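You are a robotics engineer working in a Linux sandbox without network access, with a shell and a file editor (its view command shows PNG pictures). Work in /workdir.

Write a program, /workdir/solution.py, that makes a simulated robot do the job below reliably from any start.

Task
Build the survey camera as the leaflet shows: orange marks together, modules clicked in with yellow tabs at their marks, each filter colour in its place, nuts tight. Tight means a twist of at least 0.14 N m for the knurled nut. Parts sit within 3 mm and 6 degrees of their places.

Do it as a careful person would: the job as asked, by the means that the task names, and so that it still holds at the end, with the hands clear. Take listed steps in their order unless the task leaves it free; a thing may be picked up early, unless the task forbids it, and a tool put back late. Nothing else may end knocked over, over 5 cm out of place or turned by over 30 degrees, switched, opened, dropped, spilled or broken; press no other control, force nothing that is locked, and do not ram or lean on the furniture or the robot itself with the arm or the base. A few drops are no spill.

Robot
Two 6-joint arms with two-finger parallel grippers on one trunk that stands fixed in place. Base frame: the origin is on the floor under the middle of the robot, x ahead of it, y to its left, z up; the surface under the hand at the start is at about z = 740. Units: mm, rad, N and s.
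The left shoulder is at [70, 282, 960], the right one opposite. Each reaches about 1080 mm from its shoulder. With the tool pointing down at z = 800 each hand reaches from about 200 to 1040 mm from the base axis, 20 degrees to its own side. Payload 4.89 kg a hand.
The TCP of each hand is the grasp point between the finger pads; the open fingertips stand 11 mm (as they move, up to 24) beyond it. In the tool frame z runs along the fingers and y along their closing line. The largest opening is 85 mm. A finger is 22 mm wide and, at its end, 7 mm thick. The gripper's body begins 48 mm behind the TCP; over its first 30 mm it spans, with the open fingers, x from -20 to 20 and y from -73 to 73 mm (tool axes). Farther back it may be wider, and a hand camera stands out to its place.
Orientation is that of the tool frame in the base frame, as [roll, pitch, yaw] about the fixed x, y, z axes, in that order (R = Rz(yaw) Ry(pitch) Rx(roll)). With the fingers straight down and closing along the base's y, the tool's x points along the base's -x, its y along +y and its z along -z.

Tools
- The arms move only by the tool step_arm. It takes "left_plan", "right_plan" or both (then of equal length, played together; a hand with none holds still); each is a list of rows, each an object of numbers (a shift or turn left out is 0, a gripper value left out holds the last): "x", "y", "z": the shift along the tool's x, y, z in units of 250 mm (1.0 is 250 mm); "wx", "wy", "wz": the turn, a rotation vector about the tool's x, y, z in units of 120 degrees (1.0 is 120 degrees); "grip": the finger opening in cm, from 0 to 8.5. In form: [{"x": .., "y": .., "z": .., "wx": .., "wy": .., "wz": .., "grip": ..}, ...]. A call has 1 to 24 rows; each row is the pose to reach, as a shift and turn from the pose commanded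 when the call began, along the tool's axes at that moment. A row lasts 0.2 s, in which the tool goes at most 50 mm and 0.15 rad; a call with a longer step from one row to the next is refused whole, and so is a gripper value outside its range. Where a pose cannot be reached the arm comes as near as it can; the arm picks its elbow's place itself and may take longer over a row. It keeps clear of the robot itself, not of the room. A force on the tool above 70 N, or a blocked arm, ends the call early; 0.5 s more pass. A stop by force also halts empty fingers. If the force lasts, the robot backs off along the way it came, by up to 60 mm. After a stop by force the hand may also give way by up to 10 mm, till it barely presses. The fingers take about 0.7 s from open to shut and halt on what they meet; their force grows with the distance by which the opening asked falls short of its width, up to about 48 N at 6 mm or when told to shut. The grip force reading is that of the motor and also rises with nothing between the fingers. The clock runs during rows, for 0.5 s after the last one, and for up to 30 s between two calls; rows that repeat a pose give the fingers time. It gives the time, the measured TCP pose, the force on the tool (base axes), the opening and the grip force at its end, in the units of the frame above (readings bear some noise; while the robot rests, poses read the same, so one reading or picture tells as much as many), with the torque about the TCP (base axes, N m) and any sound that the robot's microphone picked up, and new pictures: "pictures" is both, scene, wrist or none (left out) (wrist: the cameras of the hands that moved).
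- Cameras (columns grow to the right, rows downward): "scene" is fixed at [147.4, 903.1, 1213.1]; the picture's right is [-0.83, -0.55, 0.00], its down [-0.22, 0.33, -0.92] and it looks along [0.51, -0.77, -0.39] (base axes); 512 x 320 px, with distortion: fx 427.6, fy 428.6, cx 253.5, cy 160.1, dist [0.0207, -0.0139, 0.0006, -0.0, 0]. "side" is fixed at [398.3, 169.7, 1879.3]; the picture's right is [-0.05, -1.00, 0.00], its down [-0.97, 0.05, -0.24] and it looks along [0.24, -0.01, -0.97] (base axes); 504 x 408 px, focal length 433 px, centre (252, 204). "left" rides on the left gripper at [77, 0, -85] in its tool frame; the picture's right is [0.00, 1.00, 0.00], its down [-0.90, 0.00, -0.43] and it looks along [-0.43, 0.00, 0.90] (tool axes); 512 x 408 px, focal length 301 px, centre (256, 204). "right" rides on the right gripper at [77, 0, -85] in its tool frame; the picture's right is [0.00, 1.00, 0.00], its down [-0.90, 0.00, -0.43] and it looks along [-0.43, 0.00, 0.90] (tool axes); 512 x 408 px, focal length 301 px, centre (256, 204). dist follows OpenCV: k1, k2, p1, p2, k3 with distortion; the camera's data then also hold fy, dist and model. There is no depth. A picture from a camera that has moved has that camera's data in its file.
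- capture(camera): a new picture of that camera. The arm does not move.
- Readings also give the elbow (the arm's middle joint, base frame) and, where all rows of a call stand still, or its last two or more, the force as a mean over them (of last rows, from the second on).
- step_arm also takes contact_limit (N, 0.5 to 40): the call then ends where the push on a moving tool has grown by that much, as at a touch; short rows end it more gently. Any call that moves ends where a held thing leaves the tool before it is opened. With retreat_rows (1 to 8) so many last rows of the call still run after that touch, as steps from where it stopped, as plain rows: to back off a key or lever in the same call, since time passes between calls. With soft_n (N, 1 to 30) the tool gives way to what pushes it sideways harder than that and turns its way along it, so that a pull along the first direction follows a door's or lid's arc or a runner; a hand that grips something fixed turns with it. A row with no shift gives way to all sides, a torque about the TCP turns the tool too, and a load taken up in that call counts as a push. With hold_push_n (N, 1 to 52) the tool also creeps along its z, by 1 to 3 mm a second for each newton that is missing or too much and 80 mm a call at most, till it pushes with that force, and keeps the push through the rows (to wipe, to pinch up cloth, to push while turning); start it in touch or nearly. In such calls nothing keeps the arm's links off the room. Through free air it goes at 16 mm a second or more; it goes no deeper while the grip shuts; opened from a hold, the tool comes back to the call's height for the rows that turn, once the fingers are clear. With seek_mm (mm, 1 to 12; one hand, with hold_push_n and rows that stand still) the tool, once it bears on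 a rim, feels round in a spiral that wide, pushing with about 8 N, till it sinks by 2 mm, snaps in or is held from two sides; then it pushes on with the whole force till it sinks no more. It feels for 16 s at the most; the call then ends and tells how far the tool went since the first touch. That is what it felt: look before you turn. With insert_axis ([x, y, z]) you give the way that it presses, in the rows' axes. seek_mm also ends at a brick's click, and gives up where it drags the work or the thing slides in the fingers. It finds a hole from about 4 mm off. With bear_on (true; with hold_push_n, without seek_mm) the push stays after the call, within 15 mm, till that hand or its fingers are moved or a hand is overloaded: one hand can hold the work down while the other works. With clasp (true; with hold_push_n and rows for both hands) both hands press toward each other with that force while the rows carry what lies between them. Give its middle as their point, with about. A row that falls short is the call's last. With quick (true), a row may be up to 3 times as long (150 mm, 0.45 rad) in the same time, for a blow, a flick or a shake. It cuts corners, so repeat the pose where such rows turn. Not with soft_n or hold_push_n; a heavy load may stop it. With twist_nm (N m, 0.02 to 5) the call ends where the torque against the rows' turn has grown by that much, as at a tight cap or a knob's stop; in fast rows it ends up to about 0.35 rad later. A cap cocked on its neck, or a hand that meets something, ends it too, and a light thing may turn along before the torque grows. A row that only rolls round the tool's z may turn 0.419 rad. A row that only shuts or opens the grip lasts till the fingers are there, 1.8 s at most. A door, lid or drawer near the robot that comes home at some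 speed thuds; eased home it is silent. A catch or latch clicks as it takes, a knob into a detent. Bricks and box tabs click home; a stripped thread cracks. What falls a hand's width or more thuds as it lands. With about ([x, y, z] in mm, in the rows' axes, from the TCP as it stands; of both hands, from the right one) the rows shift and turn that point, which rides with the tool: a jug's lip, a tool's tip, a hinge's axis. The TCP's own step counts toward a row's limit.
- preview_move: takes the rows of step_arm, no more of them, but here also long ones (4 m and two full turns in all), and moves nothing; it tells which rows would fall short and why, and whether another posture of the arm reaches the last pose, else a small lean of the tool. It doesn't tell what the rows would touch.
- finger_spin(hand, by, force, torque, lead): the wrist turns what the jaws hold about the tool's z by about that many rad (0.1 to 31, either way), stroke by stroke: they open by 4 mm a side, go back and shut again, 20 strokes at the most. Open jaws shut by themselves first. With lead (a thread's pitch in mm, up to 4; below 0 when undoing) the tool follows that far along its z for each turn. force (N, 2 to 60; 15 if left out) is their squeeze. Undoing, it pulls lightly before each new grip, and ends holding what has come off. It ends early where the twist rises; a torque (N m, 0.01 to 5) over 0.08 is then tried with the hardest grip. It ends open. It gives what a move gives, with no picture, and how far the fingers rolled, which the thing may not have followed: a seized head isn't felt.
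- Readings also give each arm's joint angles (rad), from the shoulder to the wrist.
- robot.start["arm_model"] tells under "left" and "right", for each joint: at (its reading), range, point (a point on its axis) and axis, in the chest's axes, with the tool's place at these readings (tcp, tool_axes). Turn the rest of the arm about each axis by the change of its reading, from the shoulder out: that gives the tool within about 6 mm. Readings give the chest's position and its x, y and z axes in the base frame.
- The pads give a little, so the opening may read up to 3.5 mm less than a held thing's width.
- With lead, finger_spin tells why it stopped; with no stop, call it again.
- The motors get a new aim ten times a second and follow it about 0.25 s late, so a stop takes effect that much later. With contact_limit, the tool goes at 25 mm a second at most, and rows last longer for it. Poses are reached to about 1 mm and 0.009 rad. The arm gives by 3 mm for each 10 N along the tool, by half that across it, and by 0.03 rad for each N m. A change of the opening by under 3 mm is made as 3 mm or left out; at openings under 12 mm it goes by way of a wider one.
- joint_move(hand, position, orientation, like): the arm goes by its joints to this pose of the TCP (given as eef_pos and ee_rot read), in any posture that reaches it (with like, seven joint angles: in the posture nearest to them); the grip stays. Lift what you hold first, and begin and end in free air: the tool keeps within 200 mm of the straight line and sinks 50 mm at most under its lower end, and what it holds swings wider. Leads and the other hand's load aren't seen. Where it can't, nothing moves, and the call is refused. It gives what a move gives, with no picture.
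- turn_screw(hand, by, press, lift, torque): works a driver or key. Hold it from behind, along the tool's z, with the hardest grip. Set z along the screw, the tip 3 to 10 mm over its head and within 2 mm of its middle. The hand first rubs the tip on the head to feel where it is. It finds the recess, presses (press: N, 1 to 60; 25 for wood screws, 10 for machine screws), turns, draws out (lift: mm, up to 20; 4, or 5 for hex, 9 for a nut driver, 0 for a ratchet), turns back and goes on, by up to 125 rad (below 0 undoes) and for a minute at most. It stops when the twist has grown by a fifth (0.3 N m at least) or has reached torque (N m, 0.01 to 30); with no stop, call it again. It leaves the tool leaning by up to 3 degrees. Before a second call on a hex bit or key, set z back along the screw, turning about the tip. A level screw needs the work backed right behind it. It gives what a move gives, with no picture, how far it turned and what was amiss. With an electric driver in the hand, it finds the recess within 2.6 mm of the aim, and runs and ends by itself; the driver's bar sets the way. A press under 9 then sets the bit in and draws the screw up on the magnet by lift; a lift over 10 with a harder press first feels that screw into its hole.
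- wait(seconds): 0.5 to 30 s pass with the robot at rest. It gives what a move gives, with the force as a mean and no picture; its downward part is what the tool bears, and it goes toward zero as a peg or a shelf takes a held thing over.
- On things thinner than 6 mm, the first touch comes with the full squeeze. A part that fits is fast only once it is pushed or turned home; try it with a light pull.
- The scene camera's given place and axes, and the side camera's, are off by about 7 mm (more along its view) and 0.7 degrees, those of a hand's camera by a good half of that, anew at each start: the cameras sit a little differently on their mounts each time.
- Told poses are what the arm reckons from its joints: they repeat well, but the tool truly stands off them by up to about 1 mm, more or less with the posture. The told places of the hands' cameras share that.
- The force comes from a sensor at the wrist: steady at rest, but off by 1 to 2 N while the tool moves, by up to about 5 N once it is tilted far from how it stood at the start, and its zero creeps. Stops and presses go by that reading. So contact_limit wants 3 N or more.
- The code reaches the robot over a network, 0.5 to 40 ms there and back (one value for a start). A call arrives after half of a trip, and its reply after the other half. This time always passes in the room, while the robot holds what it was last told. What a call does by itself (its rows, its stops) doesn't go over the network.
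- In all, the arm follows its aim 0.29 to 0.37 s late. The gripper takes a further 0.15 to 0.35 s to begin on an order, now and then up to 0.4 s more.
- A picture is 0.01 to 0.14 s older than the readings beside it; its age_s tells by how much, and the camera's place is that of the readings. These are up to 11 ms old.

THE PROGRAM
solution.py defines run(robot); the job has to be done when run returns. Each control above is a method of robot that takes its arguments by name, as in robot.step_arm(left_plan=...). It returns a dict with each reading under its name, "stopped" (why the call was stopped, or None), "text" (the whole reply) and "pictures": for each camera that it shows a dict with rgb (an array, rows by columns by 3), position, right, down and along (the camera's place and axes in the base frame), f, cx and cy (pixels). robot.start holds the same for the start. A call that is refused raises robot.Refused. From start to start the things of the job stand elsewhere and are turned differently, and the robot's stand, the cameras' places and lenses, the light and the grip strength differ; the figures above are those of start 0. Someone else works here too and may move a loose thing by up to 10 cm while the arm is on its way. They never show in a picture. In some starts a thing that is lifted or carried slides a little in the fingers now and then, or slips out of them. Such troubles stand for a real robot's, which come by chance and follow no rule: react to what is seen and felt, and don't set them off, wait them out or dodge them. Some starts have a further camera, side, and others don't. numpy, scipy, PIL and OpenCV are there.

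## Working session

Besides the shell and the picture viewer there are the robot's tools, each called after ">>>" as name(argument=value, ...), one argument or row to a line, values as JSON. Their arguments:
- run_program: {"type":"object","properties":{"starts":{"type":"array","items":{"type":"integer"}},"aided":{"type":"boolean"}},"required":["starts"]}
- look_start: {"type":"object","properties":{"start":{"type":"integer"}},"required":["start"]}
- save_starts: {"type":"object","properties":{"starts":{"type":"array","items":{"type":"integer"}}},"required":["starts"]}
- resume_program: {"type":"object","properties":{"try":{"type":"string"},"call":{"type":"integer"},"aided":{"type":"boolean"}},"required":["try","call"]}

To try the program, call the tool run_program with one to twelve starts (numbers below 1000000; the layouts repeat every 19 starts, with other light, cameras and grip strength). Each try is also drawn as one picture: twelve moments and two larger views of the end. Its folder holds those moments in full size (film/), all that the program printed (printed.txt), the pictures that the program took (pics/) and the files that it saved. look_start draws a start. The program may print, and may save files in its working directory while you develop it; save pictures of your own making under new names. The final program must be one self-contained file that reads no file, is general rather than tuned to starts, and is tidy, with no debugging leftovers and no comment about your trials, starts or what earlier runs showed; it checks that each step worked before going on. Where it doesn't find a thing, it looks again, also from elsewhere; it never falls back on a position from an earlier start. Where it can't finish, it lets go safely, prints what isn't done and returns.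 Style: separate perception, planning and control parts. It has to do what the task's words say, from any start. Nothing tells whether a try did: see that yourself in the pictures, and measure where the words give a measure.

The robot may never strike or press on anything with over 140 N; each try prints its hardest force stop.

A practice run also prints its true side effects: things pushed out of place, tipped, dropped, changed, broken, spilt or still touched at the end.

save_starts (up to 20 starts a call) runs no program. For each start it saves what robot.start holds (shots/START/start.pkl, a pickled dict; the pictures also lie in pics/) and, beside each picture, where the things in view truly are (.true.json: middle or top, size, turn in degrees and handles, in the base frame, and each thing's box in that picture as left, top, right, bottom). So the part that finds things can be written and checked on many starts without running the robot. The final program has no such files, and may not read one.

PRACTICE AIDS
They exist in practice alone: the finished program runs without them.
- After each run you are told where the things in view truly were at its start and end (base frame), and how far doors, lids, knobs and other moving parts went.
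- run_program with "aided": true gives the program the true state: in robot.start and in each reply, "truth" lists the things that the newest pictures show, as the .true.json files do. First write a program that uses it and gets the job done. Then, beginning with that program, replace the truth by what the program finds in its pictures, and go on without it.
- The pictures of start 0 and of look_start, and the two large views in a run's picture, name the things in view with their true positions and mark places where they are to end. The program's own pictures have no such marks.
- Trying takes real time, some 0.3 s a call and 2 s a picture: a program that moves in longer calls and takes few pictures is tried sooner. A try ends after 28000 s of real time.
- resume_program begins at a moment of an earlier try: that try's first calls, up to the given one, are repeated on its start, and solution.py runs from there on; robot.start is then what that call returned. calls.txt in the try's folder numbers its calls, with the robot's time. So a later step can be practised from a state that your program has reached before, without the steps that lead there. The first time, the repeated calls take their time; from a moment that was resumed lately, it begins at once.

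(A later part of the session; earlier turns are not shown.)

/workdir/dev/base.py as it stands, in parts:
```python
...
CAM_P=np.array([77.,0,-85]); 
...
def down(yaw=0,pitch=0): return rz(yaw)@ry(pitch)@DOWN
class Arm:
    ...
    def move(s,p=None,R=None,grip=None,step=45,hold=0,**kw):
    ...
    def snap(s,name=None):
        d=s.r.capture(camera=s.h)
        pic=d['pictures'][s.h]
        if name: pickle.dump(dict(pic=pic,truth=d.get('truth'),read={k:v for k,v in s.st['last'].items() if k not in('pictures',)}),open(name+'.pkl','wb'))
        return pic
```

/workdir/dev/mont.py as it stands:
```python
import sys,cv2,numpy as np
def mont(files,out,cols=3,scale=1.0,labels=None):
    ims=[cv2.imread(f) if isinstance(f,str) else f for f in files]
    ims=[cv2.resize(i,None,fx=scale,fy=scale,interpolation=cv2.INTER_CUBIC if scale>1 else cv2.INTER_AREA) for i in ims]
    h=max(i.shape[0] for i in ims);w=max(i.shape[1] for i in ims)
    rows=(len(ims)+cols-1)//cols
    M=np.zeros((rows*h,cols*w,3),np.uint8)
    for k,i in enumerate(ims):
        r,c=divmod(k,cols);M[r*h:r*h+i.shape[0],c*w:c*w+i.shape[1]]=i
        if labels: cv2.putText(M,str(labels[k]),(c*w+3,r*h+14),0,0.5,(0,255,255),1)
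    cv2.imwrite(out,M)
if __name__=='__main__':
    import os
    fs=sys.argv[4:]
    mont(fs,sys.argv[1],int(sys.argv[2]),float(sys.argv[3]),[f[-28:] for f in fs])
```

View /workdir/v/a.png

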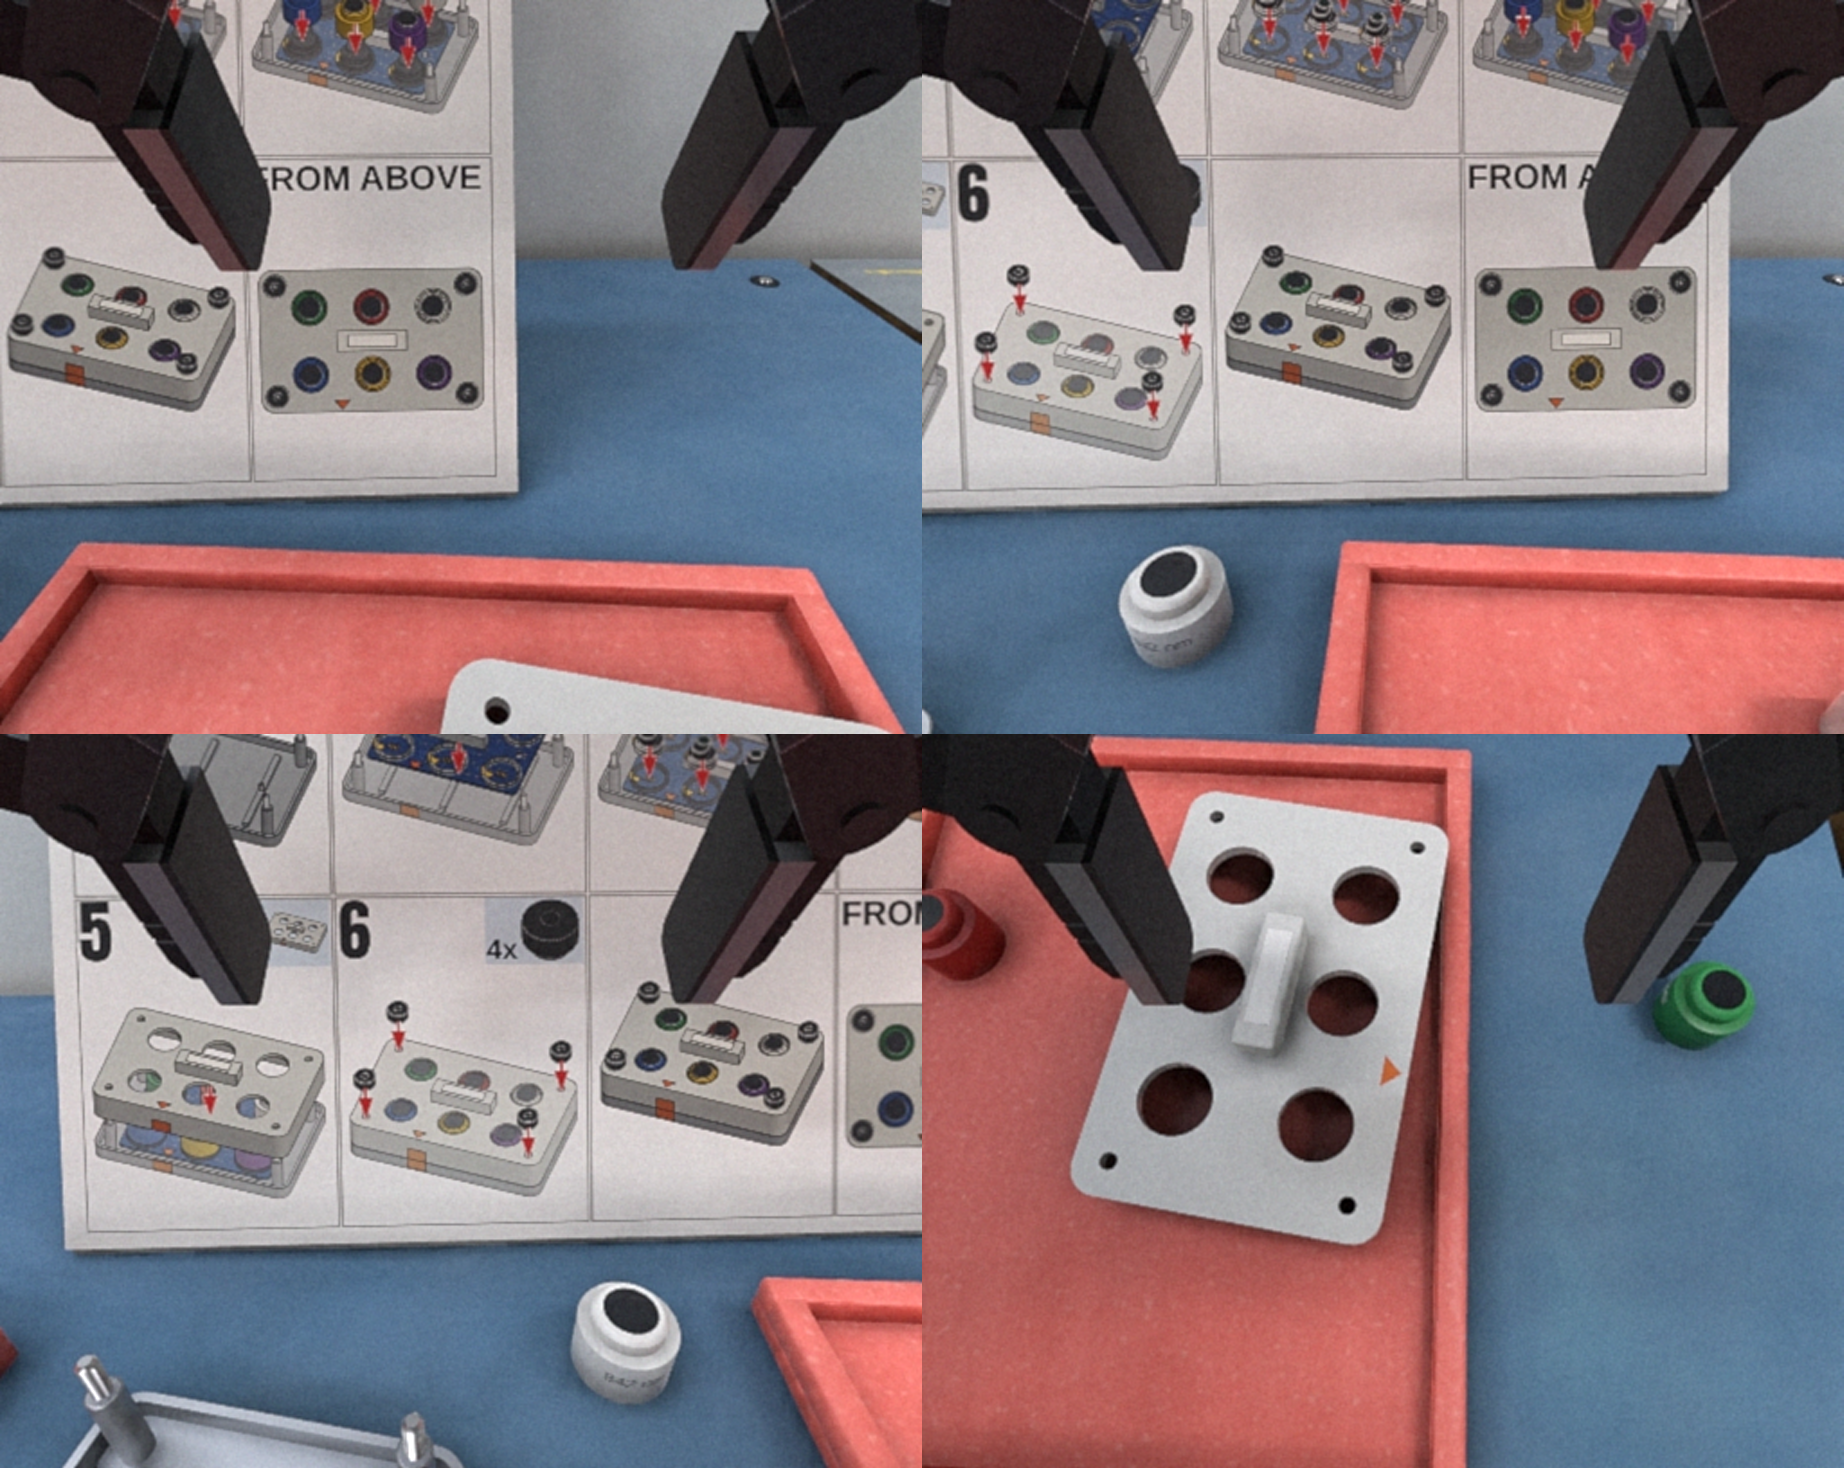

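View /workdir/v/b.png

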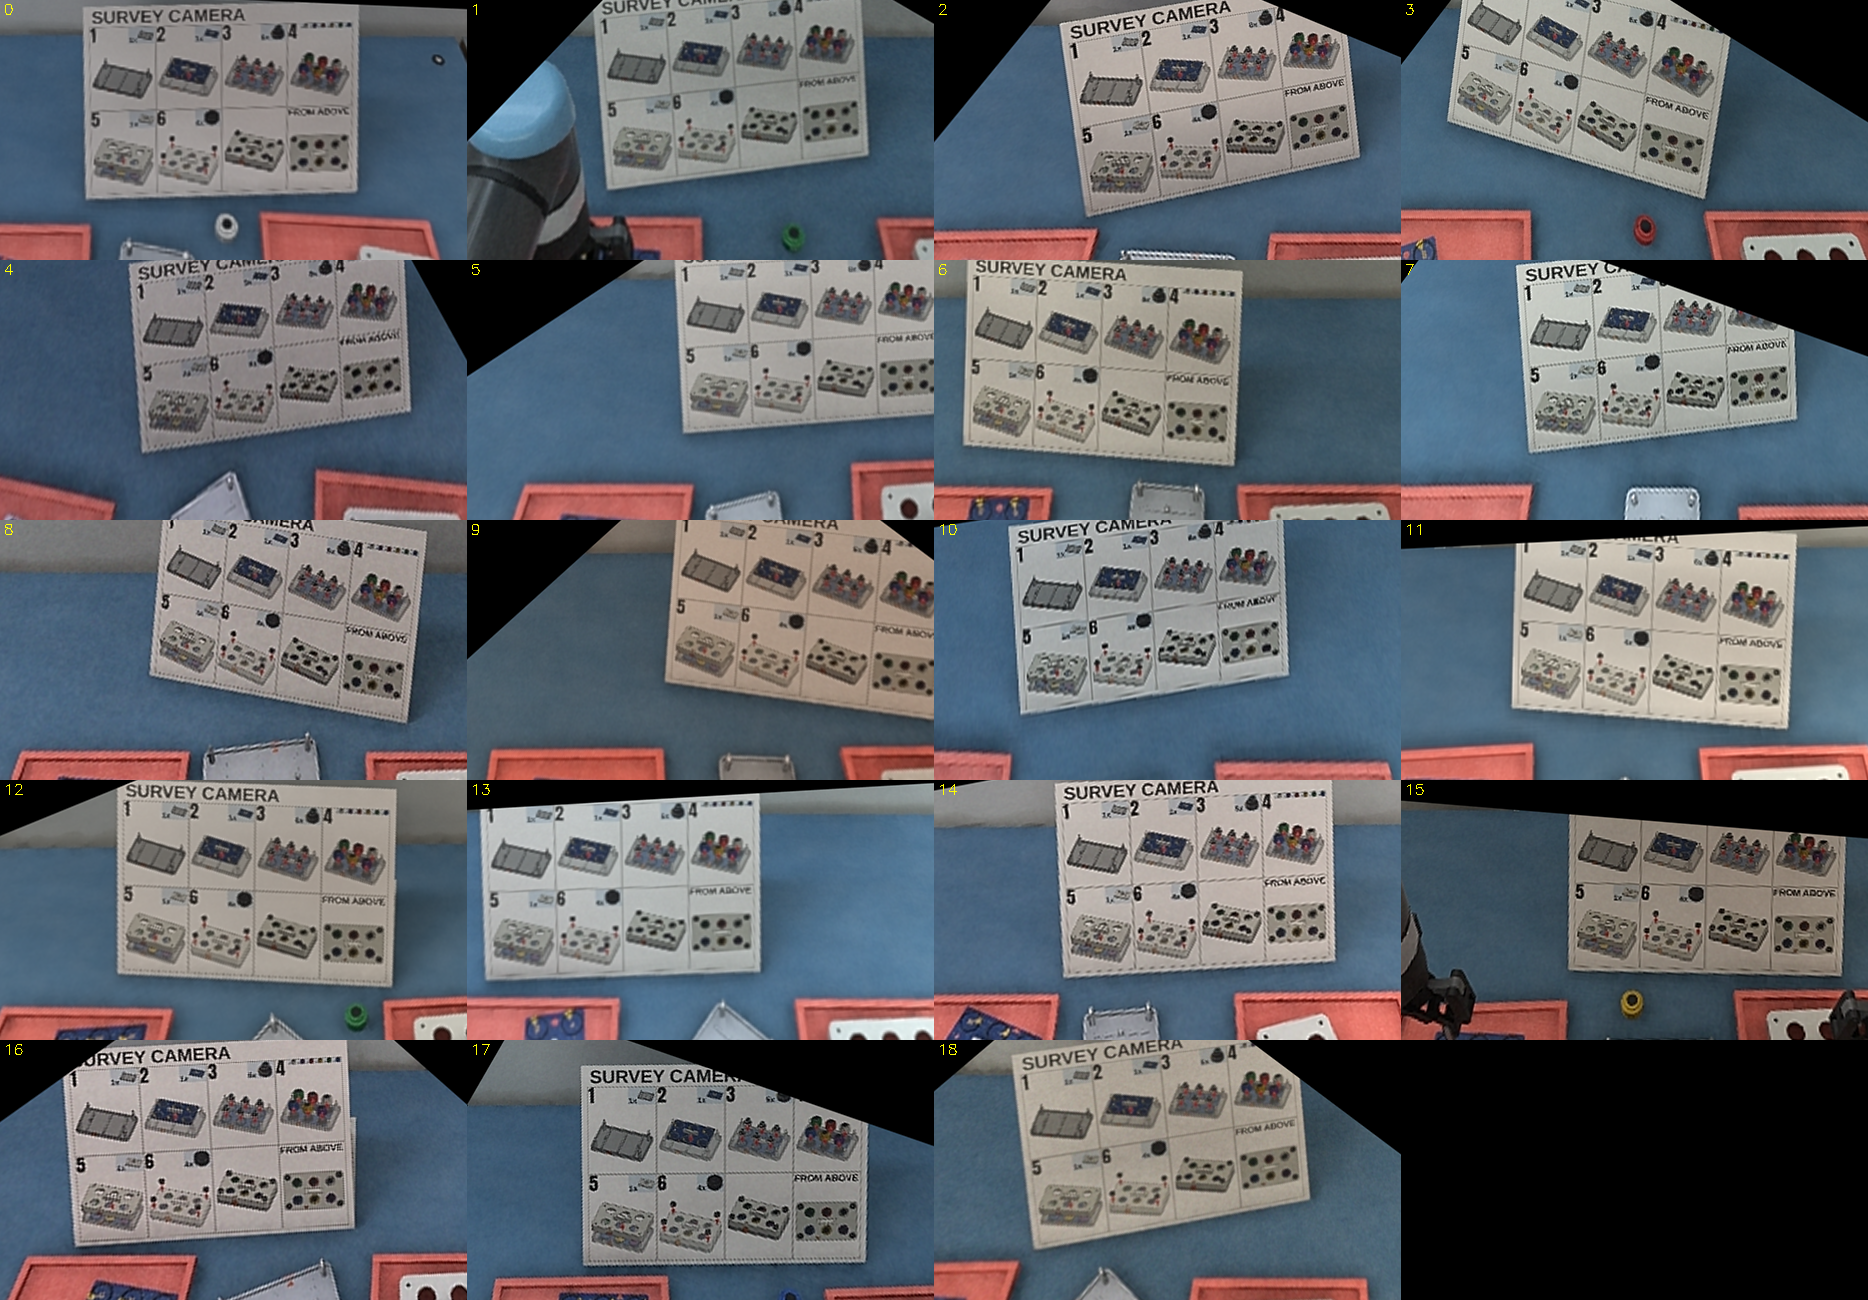

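```bash
cd /workdir; python3 - <<'E'
import pickle,numpy as np,json,glob
for s in range(19):
    d=pickle.load(open(f'shots/{s}/start.pkl','rb'))
    T={}
    for f in glob.glob(f'shots/{s}/pics/*.true.json'):
        for t in json.load(open(f))['things']:
            T[(t['name'],tuple(t['centre']))]=t
    m=d['arm_model']
    P=np.array(m['left']['point']);Q=np.array(m['right']['point'])
    def rr(c): return [int(np.hypot(c[0]-P[0,0],c[1]-P[0,1])),int(np.hypot(c[0]-Q[0,0],c[1]-Q[0,1]))]
    print(s,P[0],Q[0],np.linalg.norm(np.diff(P,axis=0),axis=1).round(0),{k[0][7:]:rr(k[1]) for k in T if k[0] in('camera chassis','camera cover','sensor board')}, max(min(rr(k[1])) for k in T if k[0] in ('filter cup','sensor module','knurled nut')))
E
sed -n 1,3p runs/002_start0/printed.txt | cut -c1-200
```

```text
0 [ 60. 420.   0.] [  60. -420.    0.] [138.   0. 445. 392. 127. 141.] {'chassis': [781, 906], 'board': [758, 1089], 'cover': [951, 739]} 927
1 [ 60. 420.   0.] [  60. -420.    0.] [138.   0. 445. 392. 127. 141.] {'chassis': [846, 722], 'board': [758, 895], 'cover': [1056, 697]} 814
2 [ 60. 420.   0.] [  60. -420.    0.] [138.   0. 445. 392. 127. 141.] {'chassis': [964, 944], 'board': [877, 1073], 'cover': [1094, 858]} 862
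3 [ 60. 420.   0.] [  60. -420.    0.] [138.   0. 445. 392. 127. 141.] {'chassis': [858, 874], 'board': [786, 1080], 'cover': [1024, 819]} 954
4 [ 60. 420.   0.] [  60. -420.    0.] [138.   0. 445. 392. 127. 141.] {'chassis': [965, 970], 'board': [881, 1112], 'cover': [1096, 890]} 889
5 [ 60. 420.   0.] [  60. -420.    0.] [138.   0. 445. 392. 127. 141.] {'chassis': [974, 902], 'board': [899, 1017], 'cover': [1169, 880]} 831
6 [ 60. 420.   0.] [  60. -420.    0.] [138.   0. 445. 392. 127. 141.] {'chassis': [856, 864], 'board': [772, 1005], 'cover': [986, 771]} 739
7 [ 60. 420.   0.] [  60. -420.    0.] [138.   0. 445. 392. 127. 141.] {'chassis': [938, 900], 'board': [835, 1076], 'cover': [1056, 809]} 804
8 [ 60. 420.   0.] [  60. -420.    0.] [138.   0. 445. 392. 127. 141.] {'chassis': [1008, 967], 'board': [884, 1045], 'cover': [1127, 851]} 844
9 [ 60. 420.   0.] [  60. -420.    0.] [138.   0. 445. 392. 127. 141.] {'chassis': [972, 910], 'board': [884, 1045], 'cover': [1127, 851]} 822
10 [ 60. 420.   0.] [  60. -420.    0.] [138.   0. 445. 392. 127. 141.] {'chassis': [771, 867], 'board': [714, 1066], 'cover': [874, 646]} 723
11 [ 60. 420.   0.] [  60. -420.    0.] [138.   0. 445. 392. 127. 141.] {'chassis': [815, 842], 'board': [777, 1036], 'cover': [989, 788]} 717
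12 [ 60. 420.   0.] [  60. -420.    0.] [138.   0. 445. 392. 127. 141.] {'chassis': [848, 792], 'board': [784, 956], 'cover': [1066, 740]} 832
13 [ 60. 420.   0.] [  60. -420.    0.] [138.   0. 445. 392. 127. 141.] {'chassis': [948, 921], 'board': [882, 1051], 'cover': [1094, 858]} 855
14 [ 60. 420.   0.] [  60. -420.    0.] [138.   0. 445. 392. 127. 141.] {'chassis': [948, 1001], 'board': [921, 1127], 'cover': [1048, 879]} 861
15 [ 60. 420.   0.] [  60. -420.    0.] [138.   0. 445. 392. 127. 141.] {'chassis': [806, 766], 'board': [713, 936], 'cover': [983, 710]} 871
16 [ 60. 420.   0.] [  60. -420.    0.] [138.   0. 445. 392. 127. 141.] {'chassis': [940, 868], 'board': [847, 978], 'cover': [1090, 801]} 781
17 [ 60. 420.   0.] [  60. -420.    0.] [138.   0. 445. 392. 127. 141.] {'chassis': [866, 837], 'board': [894, 1018], 'cover': [1086, 819]} 926
18 [ 60. 420.   0.] [  60. -420.    0.] [138.   0. 445. 392. 127. 141.] {'chassis': [867, 947], 'board': [824, 1112], 'cover': [993, 832]} 784
[{'name': 'camera chassis', 'centre': [784.0, 125.0, 763.0], 'size': [166.0, 106.0, 46.0], 'yaw': 170.0, 'tilt': 0, 'foot_top_z': [740.0, 786.0]}, {'name': 'sensor board', 'centre': [816.0, 364.0, 755
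{'stopped': None, 'text': 'taken', 'taken': '', 'truth': [{'name': 'camera chassis', 'centre': [784.0, 125.0, 763.0], 'size': [166.0, 106.0, 46.0], 'yaw': 170.0, 'tilt': 0, 'foot_top_z': [740.0, 786.0
clock: 1.5
```

>>> look_start(
  start=8,
)

```text
clock: 0.0
left_eef_pos: [537.2, 159.2, 1044.0]
left_ee_rot: [3.14, 0.002, 3.141]
left_force: [0.0, 0.0, 0.0]
left_moment: [0.0, 0.0, 0.0]
left_finger_gap: 85.0
left_finger_force: 0.0
left_joint angles: [0.251, 0.11, 0.0, 1.709, 1.822, 1.573, 0.251]
left_elbow: [103.8, 402.0, 1382.0]
right_eef_pos: [719.9, -305.1, 997.6]
right_ee_rot: [3.142, 0.002, 3.141]
right_force: [0.0, 0.0, 0.0]
right_moment: [0.0, 0.0, 0.0]
right_finger_gap: 85.0
right_finger_force: 0.1
right_joint angles: [-0.03, 0.435, 0.0, 1.41, 1.847, 1.571, -0.03]
right_elbow: [239.0, -418.0, 1345.9]
chest position: [0.0, -0.0, 960.1]
chest axes: [[1.0, -0.0002, 0.0], [0.0002, 1.0, 0.0], [0.0, 0.0, 1.0]]
pictures: runs/003_start8/pics/000_scene.png, runs/003_start8/pics/000_right.png, runs/003_start8/pics/000_left.png, runs/003_start8/pics/000_side.png
```

```bash
cd /workdir; cat dev/base.py > solution.py; cat >> solution.py <<'E'
def orbit(A,name,c,views,zmin):
    for i,(yaw,pitch,dist) in enumerate(views):
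        R=down(np.radians(yaw),pitch)
        al=R@np.array([-0.4307,0,0.9025]); p=np.asarray(c)-al*dist-R@CAM_P
        if p[2]<zmin: print('low',name,i,p); p[2]=zmin
        A.move(p,R,hold=3); A.snap('%s%02d'%(name,i))
def run(robot):
    st={'last':robot.start}
    L=Arm(robot,'left',st);Rr=Arm(robot,'right',st)
    Rr.move([600,-300,1000])
    V=[(0,0,170),(60,0,170),(120,0,170),(60,0.3,170),(0,0.44,150),(-60,0,170),(-120,0,170),(-60,0.3,170),(0,-0.3,190),(0,0,250)]
    orbit(L,'board',[816,364,750],V,790)
    L.move([700,300,900],down())
    V2=[(0,0,140),(70,0,140),(140,0,140),(70,-0.4,170),(0,0.44,125),(-70,0,140),(-140,0,140),(-70,-0.4,170),(0,-0.5,180)]
    orbit(L,'mod',[703,335,762],V2,785)
    L.move([700,250,900],down())
    V=[(0,0,200),(60,0,200),(120,0,200),(60,0.3,200),(0,0.44,170),(-60,0,200),(-120,0,200),(-60,-0.3,220),(0,-0.3,220),(0,0,250)]
    orbit(L,'chas',[784,125,755],V,805)
    L.move([650,180,900],down())
    orbit(L,'nut',[604,179,750],[(0,0,135),(70,0,135),(0,0.44,120),(-70,0,135),(0,-0.4,170)],780)
    L.move([600,350,1000],down())
    V=[(0,0,190),(60,0,190),(120,0,190),(60,0.3,190),(0,0.44,170),(-60,0,190),(-120,0,190),(-60,-0.3,220),(0,-0.3,220),(0,0,250)]
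    orbit(Rr,'cover',[770,-214,775],V,805)
    Rr.move([600,-130,900],down())
    orbit(Rr,'cup',[563,-130,757],V2,785)
    Rr.move([600,-300,1000],down())
E
```

```text
(no output)
```

>>> run_program(
  starts=[0],
)

```text
start 0: the program ran to its end; ended at 165 s after 113 calls; force stops 0; side effects: none; picture: runs/004_start0/film.png
truly, at the start (base frame, mm): camera chassis middle [784.0, 125.0, 763.0], turned 170.0 degrees; sensor board middle [816.0, 364.0, 755.0], turned 75.0 degrees; filter cup middle [572.0, 38.0, 752.0], turned -8.0 degrees; filter cup middle [775.0, -384.0, 752.0], turned 143.0 degrees; filter cup middle [563.0, -130.0, 752.0], turned 75.0 degrees; filter cup middle [803.0, -76.0, 760.0], turned 170.0 degrees; filter cup middle [558.0, 125.0, 752.0], turned -120.0 degrees; filter cup middle [891.0, 8.0, 752.0], turned -91.0 degrees; camera cover middle [770.0, -214.0, 766.0], turned -10.0 degrees; sensor module middle [666.0, 429.0, 758.0], turned 168.0 degrees; sensor module middle [703.0, 335.0, 758.0], turned -105.0 degrees; sensor module middle [703.0, 265.0, 758.0], turned -30.0 degrees; sensor module middle [695.0, 567.0, 750.0], turned 143.0 degrees; sensor module middle [550.0, 366.0, 750.0], turned 128.0 degrees; sensor module middle [609.0, 318.0, 758.0], turned 118.0 degrees; knurled nut middle [604.0, 179.0, 746.0], turned 145.0 degrees
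truly, at the end (base frame, mm): camera chassis middle [784.0, 125.0, 763.0], turned 170.0 degrees; sensor board middle [816.0, 364.0, 755.0], turned 75.0 degrees; filter cup middle [572.0, 38.0, 752.0], turned -8.0 degrees; filter cup middle [775.0, -384.0, 752.0], turned 143.0 degrees; filter cup middle [563.0, -130.0, 752.0], turned 75.0 degrees; filter cup middle [803.0, -76.0, 760.0], turned 170.0 degrees; filter cup middle [558.0, 125.0, 752.0], turned -120.0 degrees; filter cup middle [891.0, 8.0, 752.0], turned -91.0 degrees; camera cover middle [770.0, -214.0, 766.0], turned -10.0 degrees; sensor module middle [666.0, 429.0, 758.0], turned 168.0 degrees; sensor module middle [703.0, 335.0, 758.0], turned -105.0 degrees; sensor module middle [703.0, 265.0, 758.0], turned -30.0 degrees; sensor module middle [695.0, 567.0, 750.0], turned 143.0 degrees; sensor module middle [550.0, 366.0, 750.0], turned 128.0 degrees; sensor module middle [609.0, 318.0, 758.0], turned 118.0 degrees; knurled nut middle [604.0, 179.0, 746.0], turned 145.0 degrees
low mod 4 [735.80275177 335.         777.29758277]
low nut 2 [636.82908264 179.         760.29763026]
low cup 4 [ 595.80275177 -130.          772.29758277]
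```

```bash
cd /workdir; cat > dev/ld.py <<'E'
import pickle,glob,cv2,numpy as np
from mont import mont
def load(run,name): return [pickle.load(open(f,'rb')) for f in sorted(glob.glob(f'/workdir/runs/{run}*/{name}*.pkl'))]
def proj(p,P):
    d=np.asarray(P,float)-p['position'];z=d@p['along']
    return np.stack([p['cx']+p['f']*(d@p['right'])/z,p['cy']+p['f']*(d@p['down'])/z],-1)
def crop(p,P,r,scale,gamma=1):
    u,v=proj(p,P);im=cv2.getRectSubPix(np.ascontiguousarray(p['rgb'][...,::-1]),(2*r,2*r),(float(u),float(v)))
    im=cv2.resize(im,None,fx=scale,fy=scale,interpolation=cv2.INTER_CUBIC)
    return (255*(im/255.)**gamma).astype('u1')
E
cd dev; python3 - <<'E'
from ld import *
mont([crop(d['pic'],[703,335,760],50,4,0.55) for d in load('004','mod')]+[crop(d['pic'],[604,179,746],40,5,0.55) for d in load('004','nut')][:3],'../v/a.png',4)
mont([crop(d['pic'],[563,-130,752],50,4,0.8) for d in load('004','cup')]+[crop(d['pic'],[604,179,746],40,5,0.55) for d in load('004','nut')][3:],'../v/b.png',4)
E
```

```text
(no output)
```

View /workdir/v/a.png

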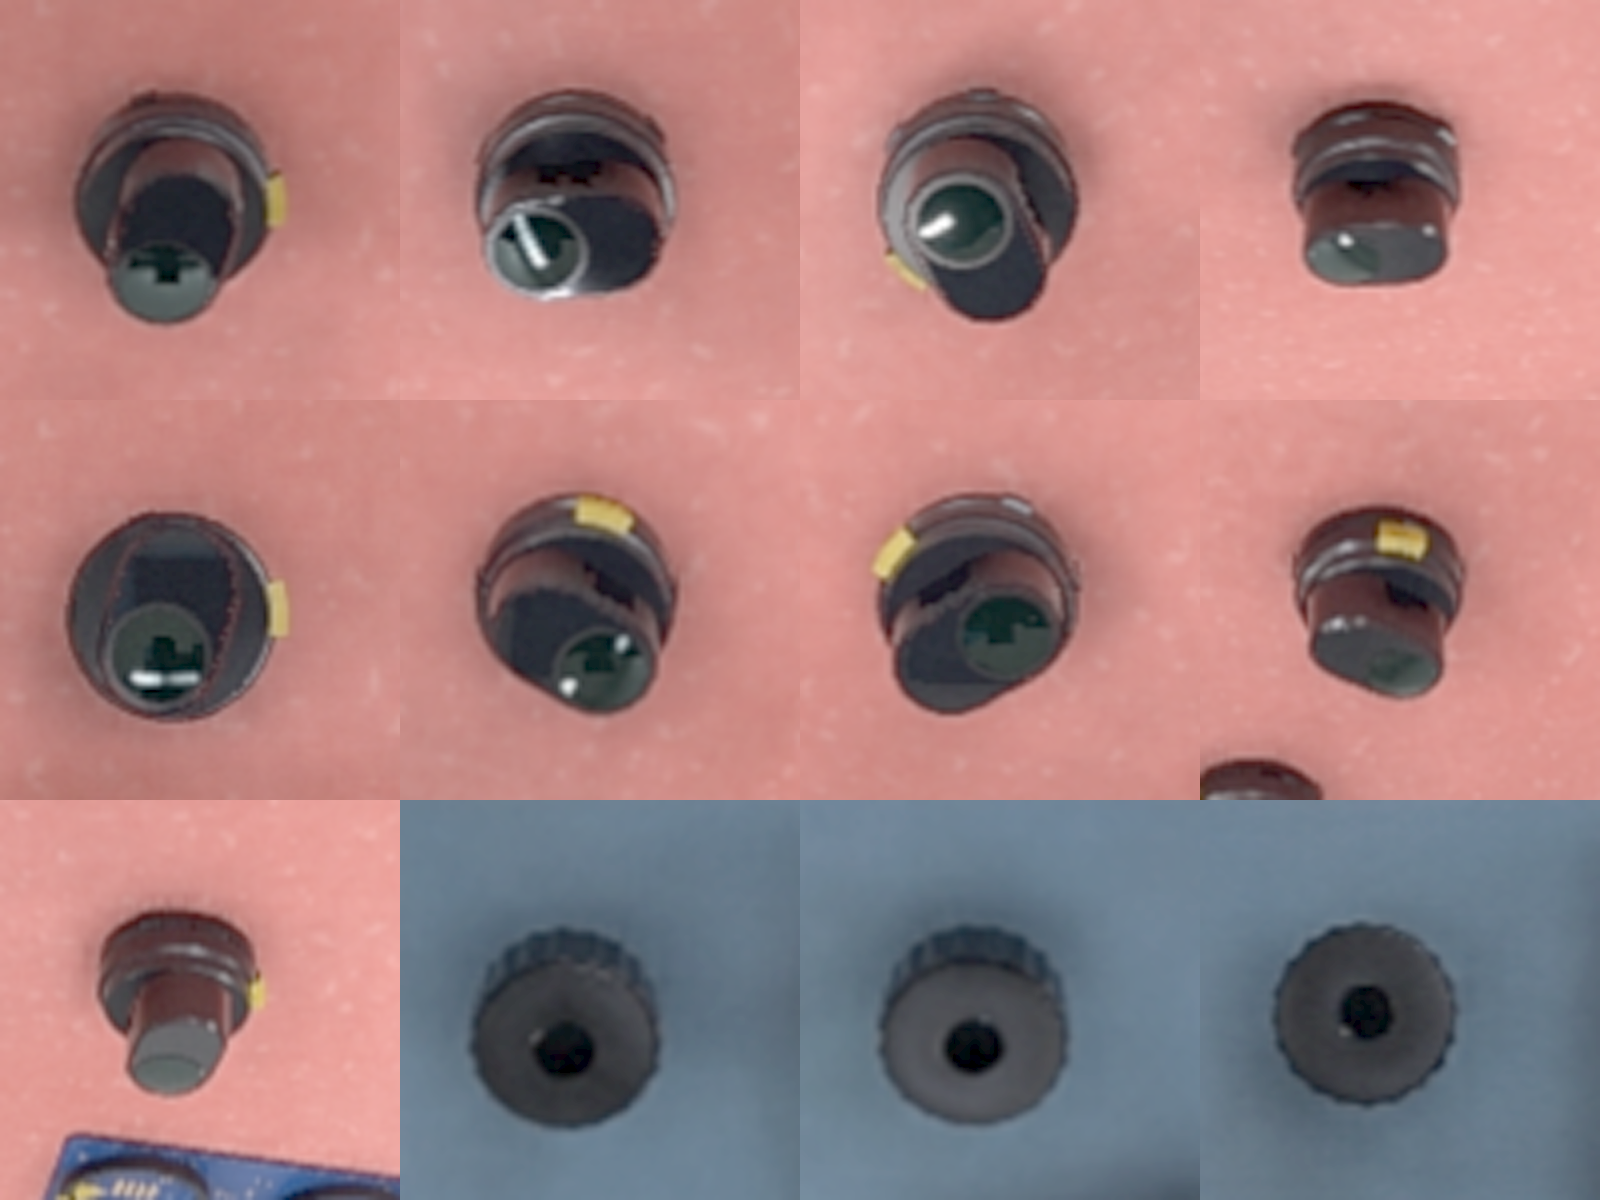

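View /workdir/v/b.png

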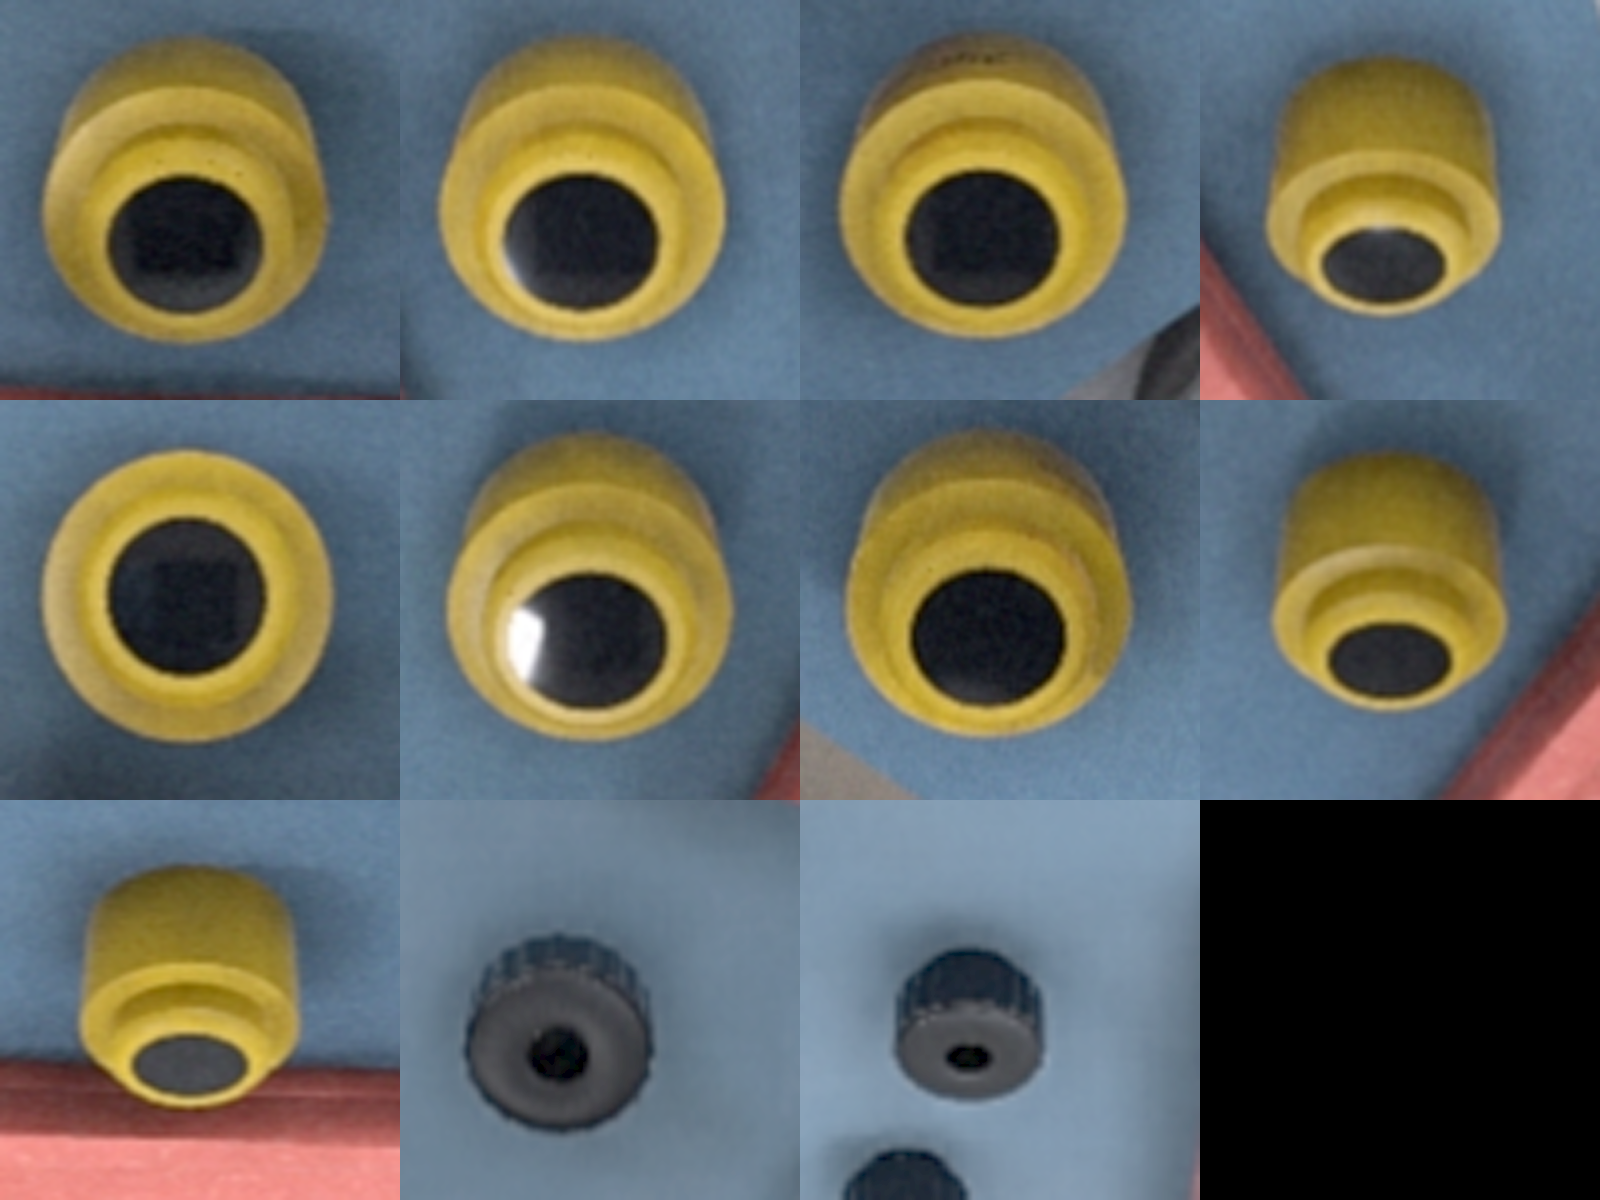

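```bash
cd /workdir/dev; python3 - <<'E'
from ld import *
B=load('004','board');C=load('004','chas')
mont([crop(B[i]['pic'],[816,364,750],150,3,0.7) for i in (4,1,8,6)],'../v/a.png',2)
mont([crop(C[i]['pic'],[784,125,750],170,2.7,0.9) for i in (4,1,7,6)],'../v/b.png',2)
E
```

```text
(no output)
```

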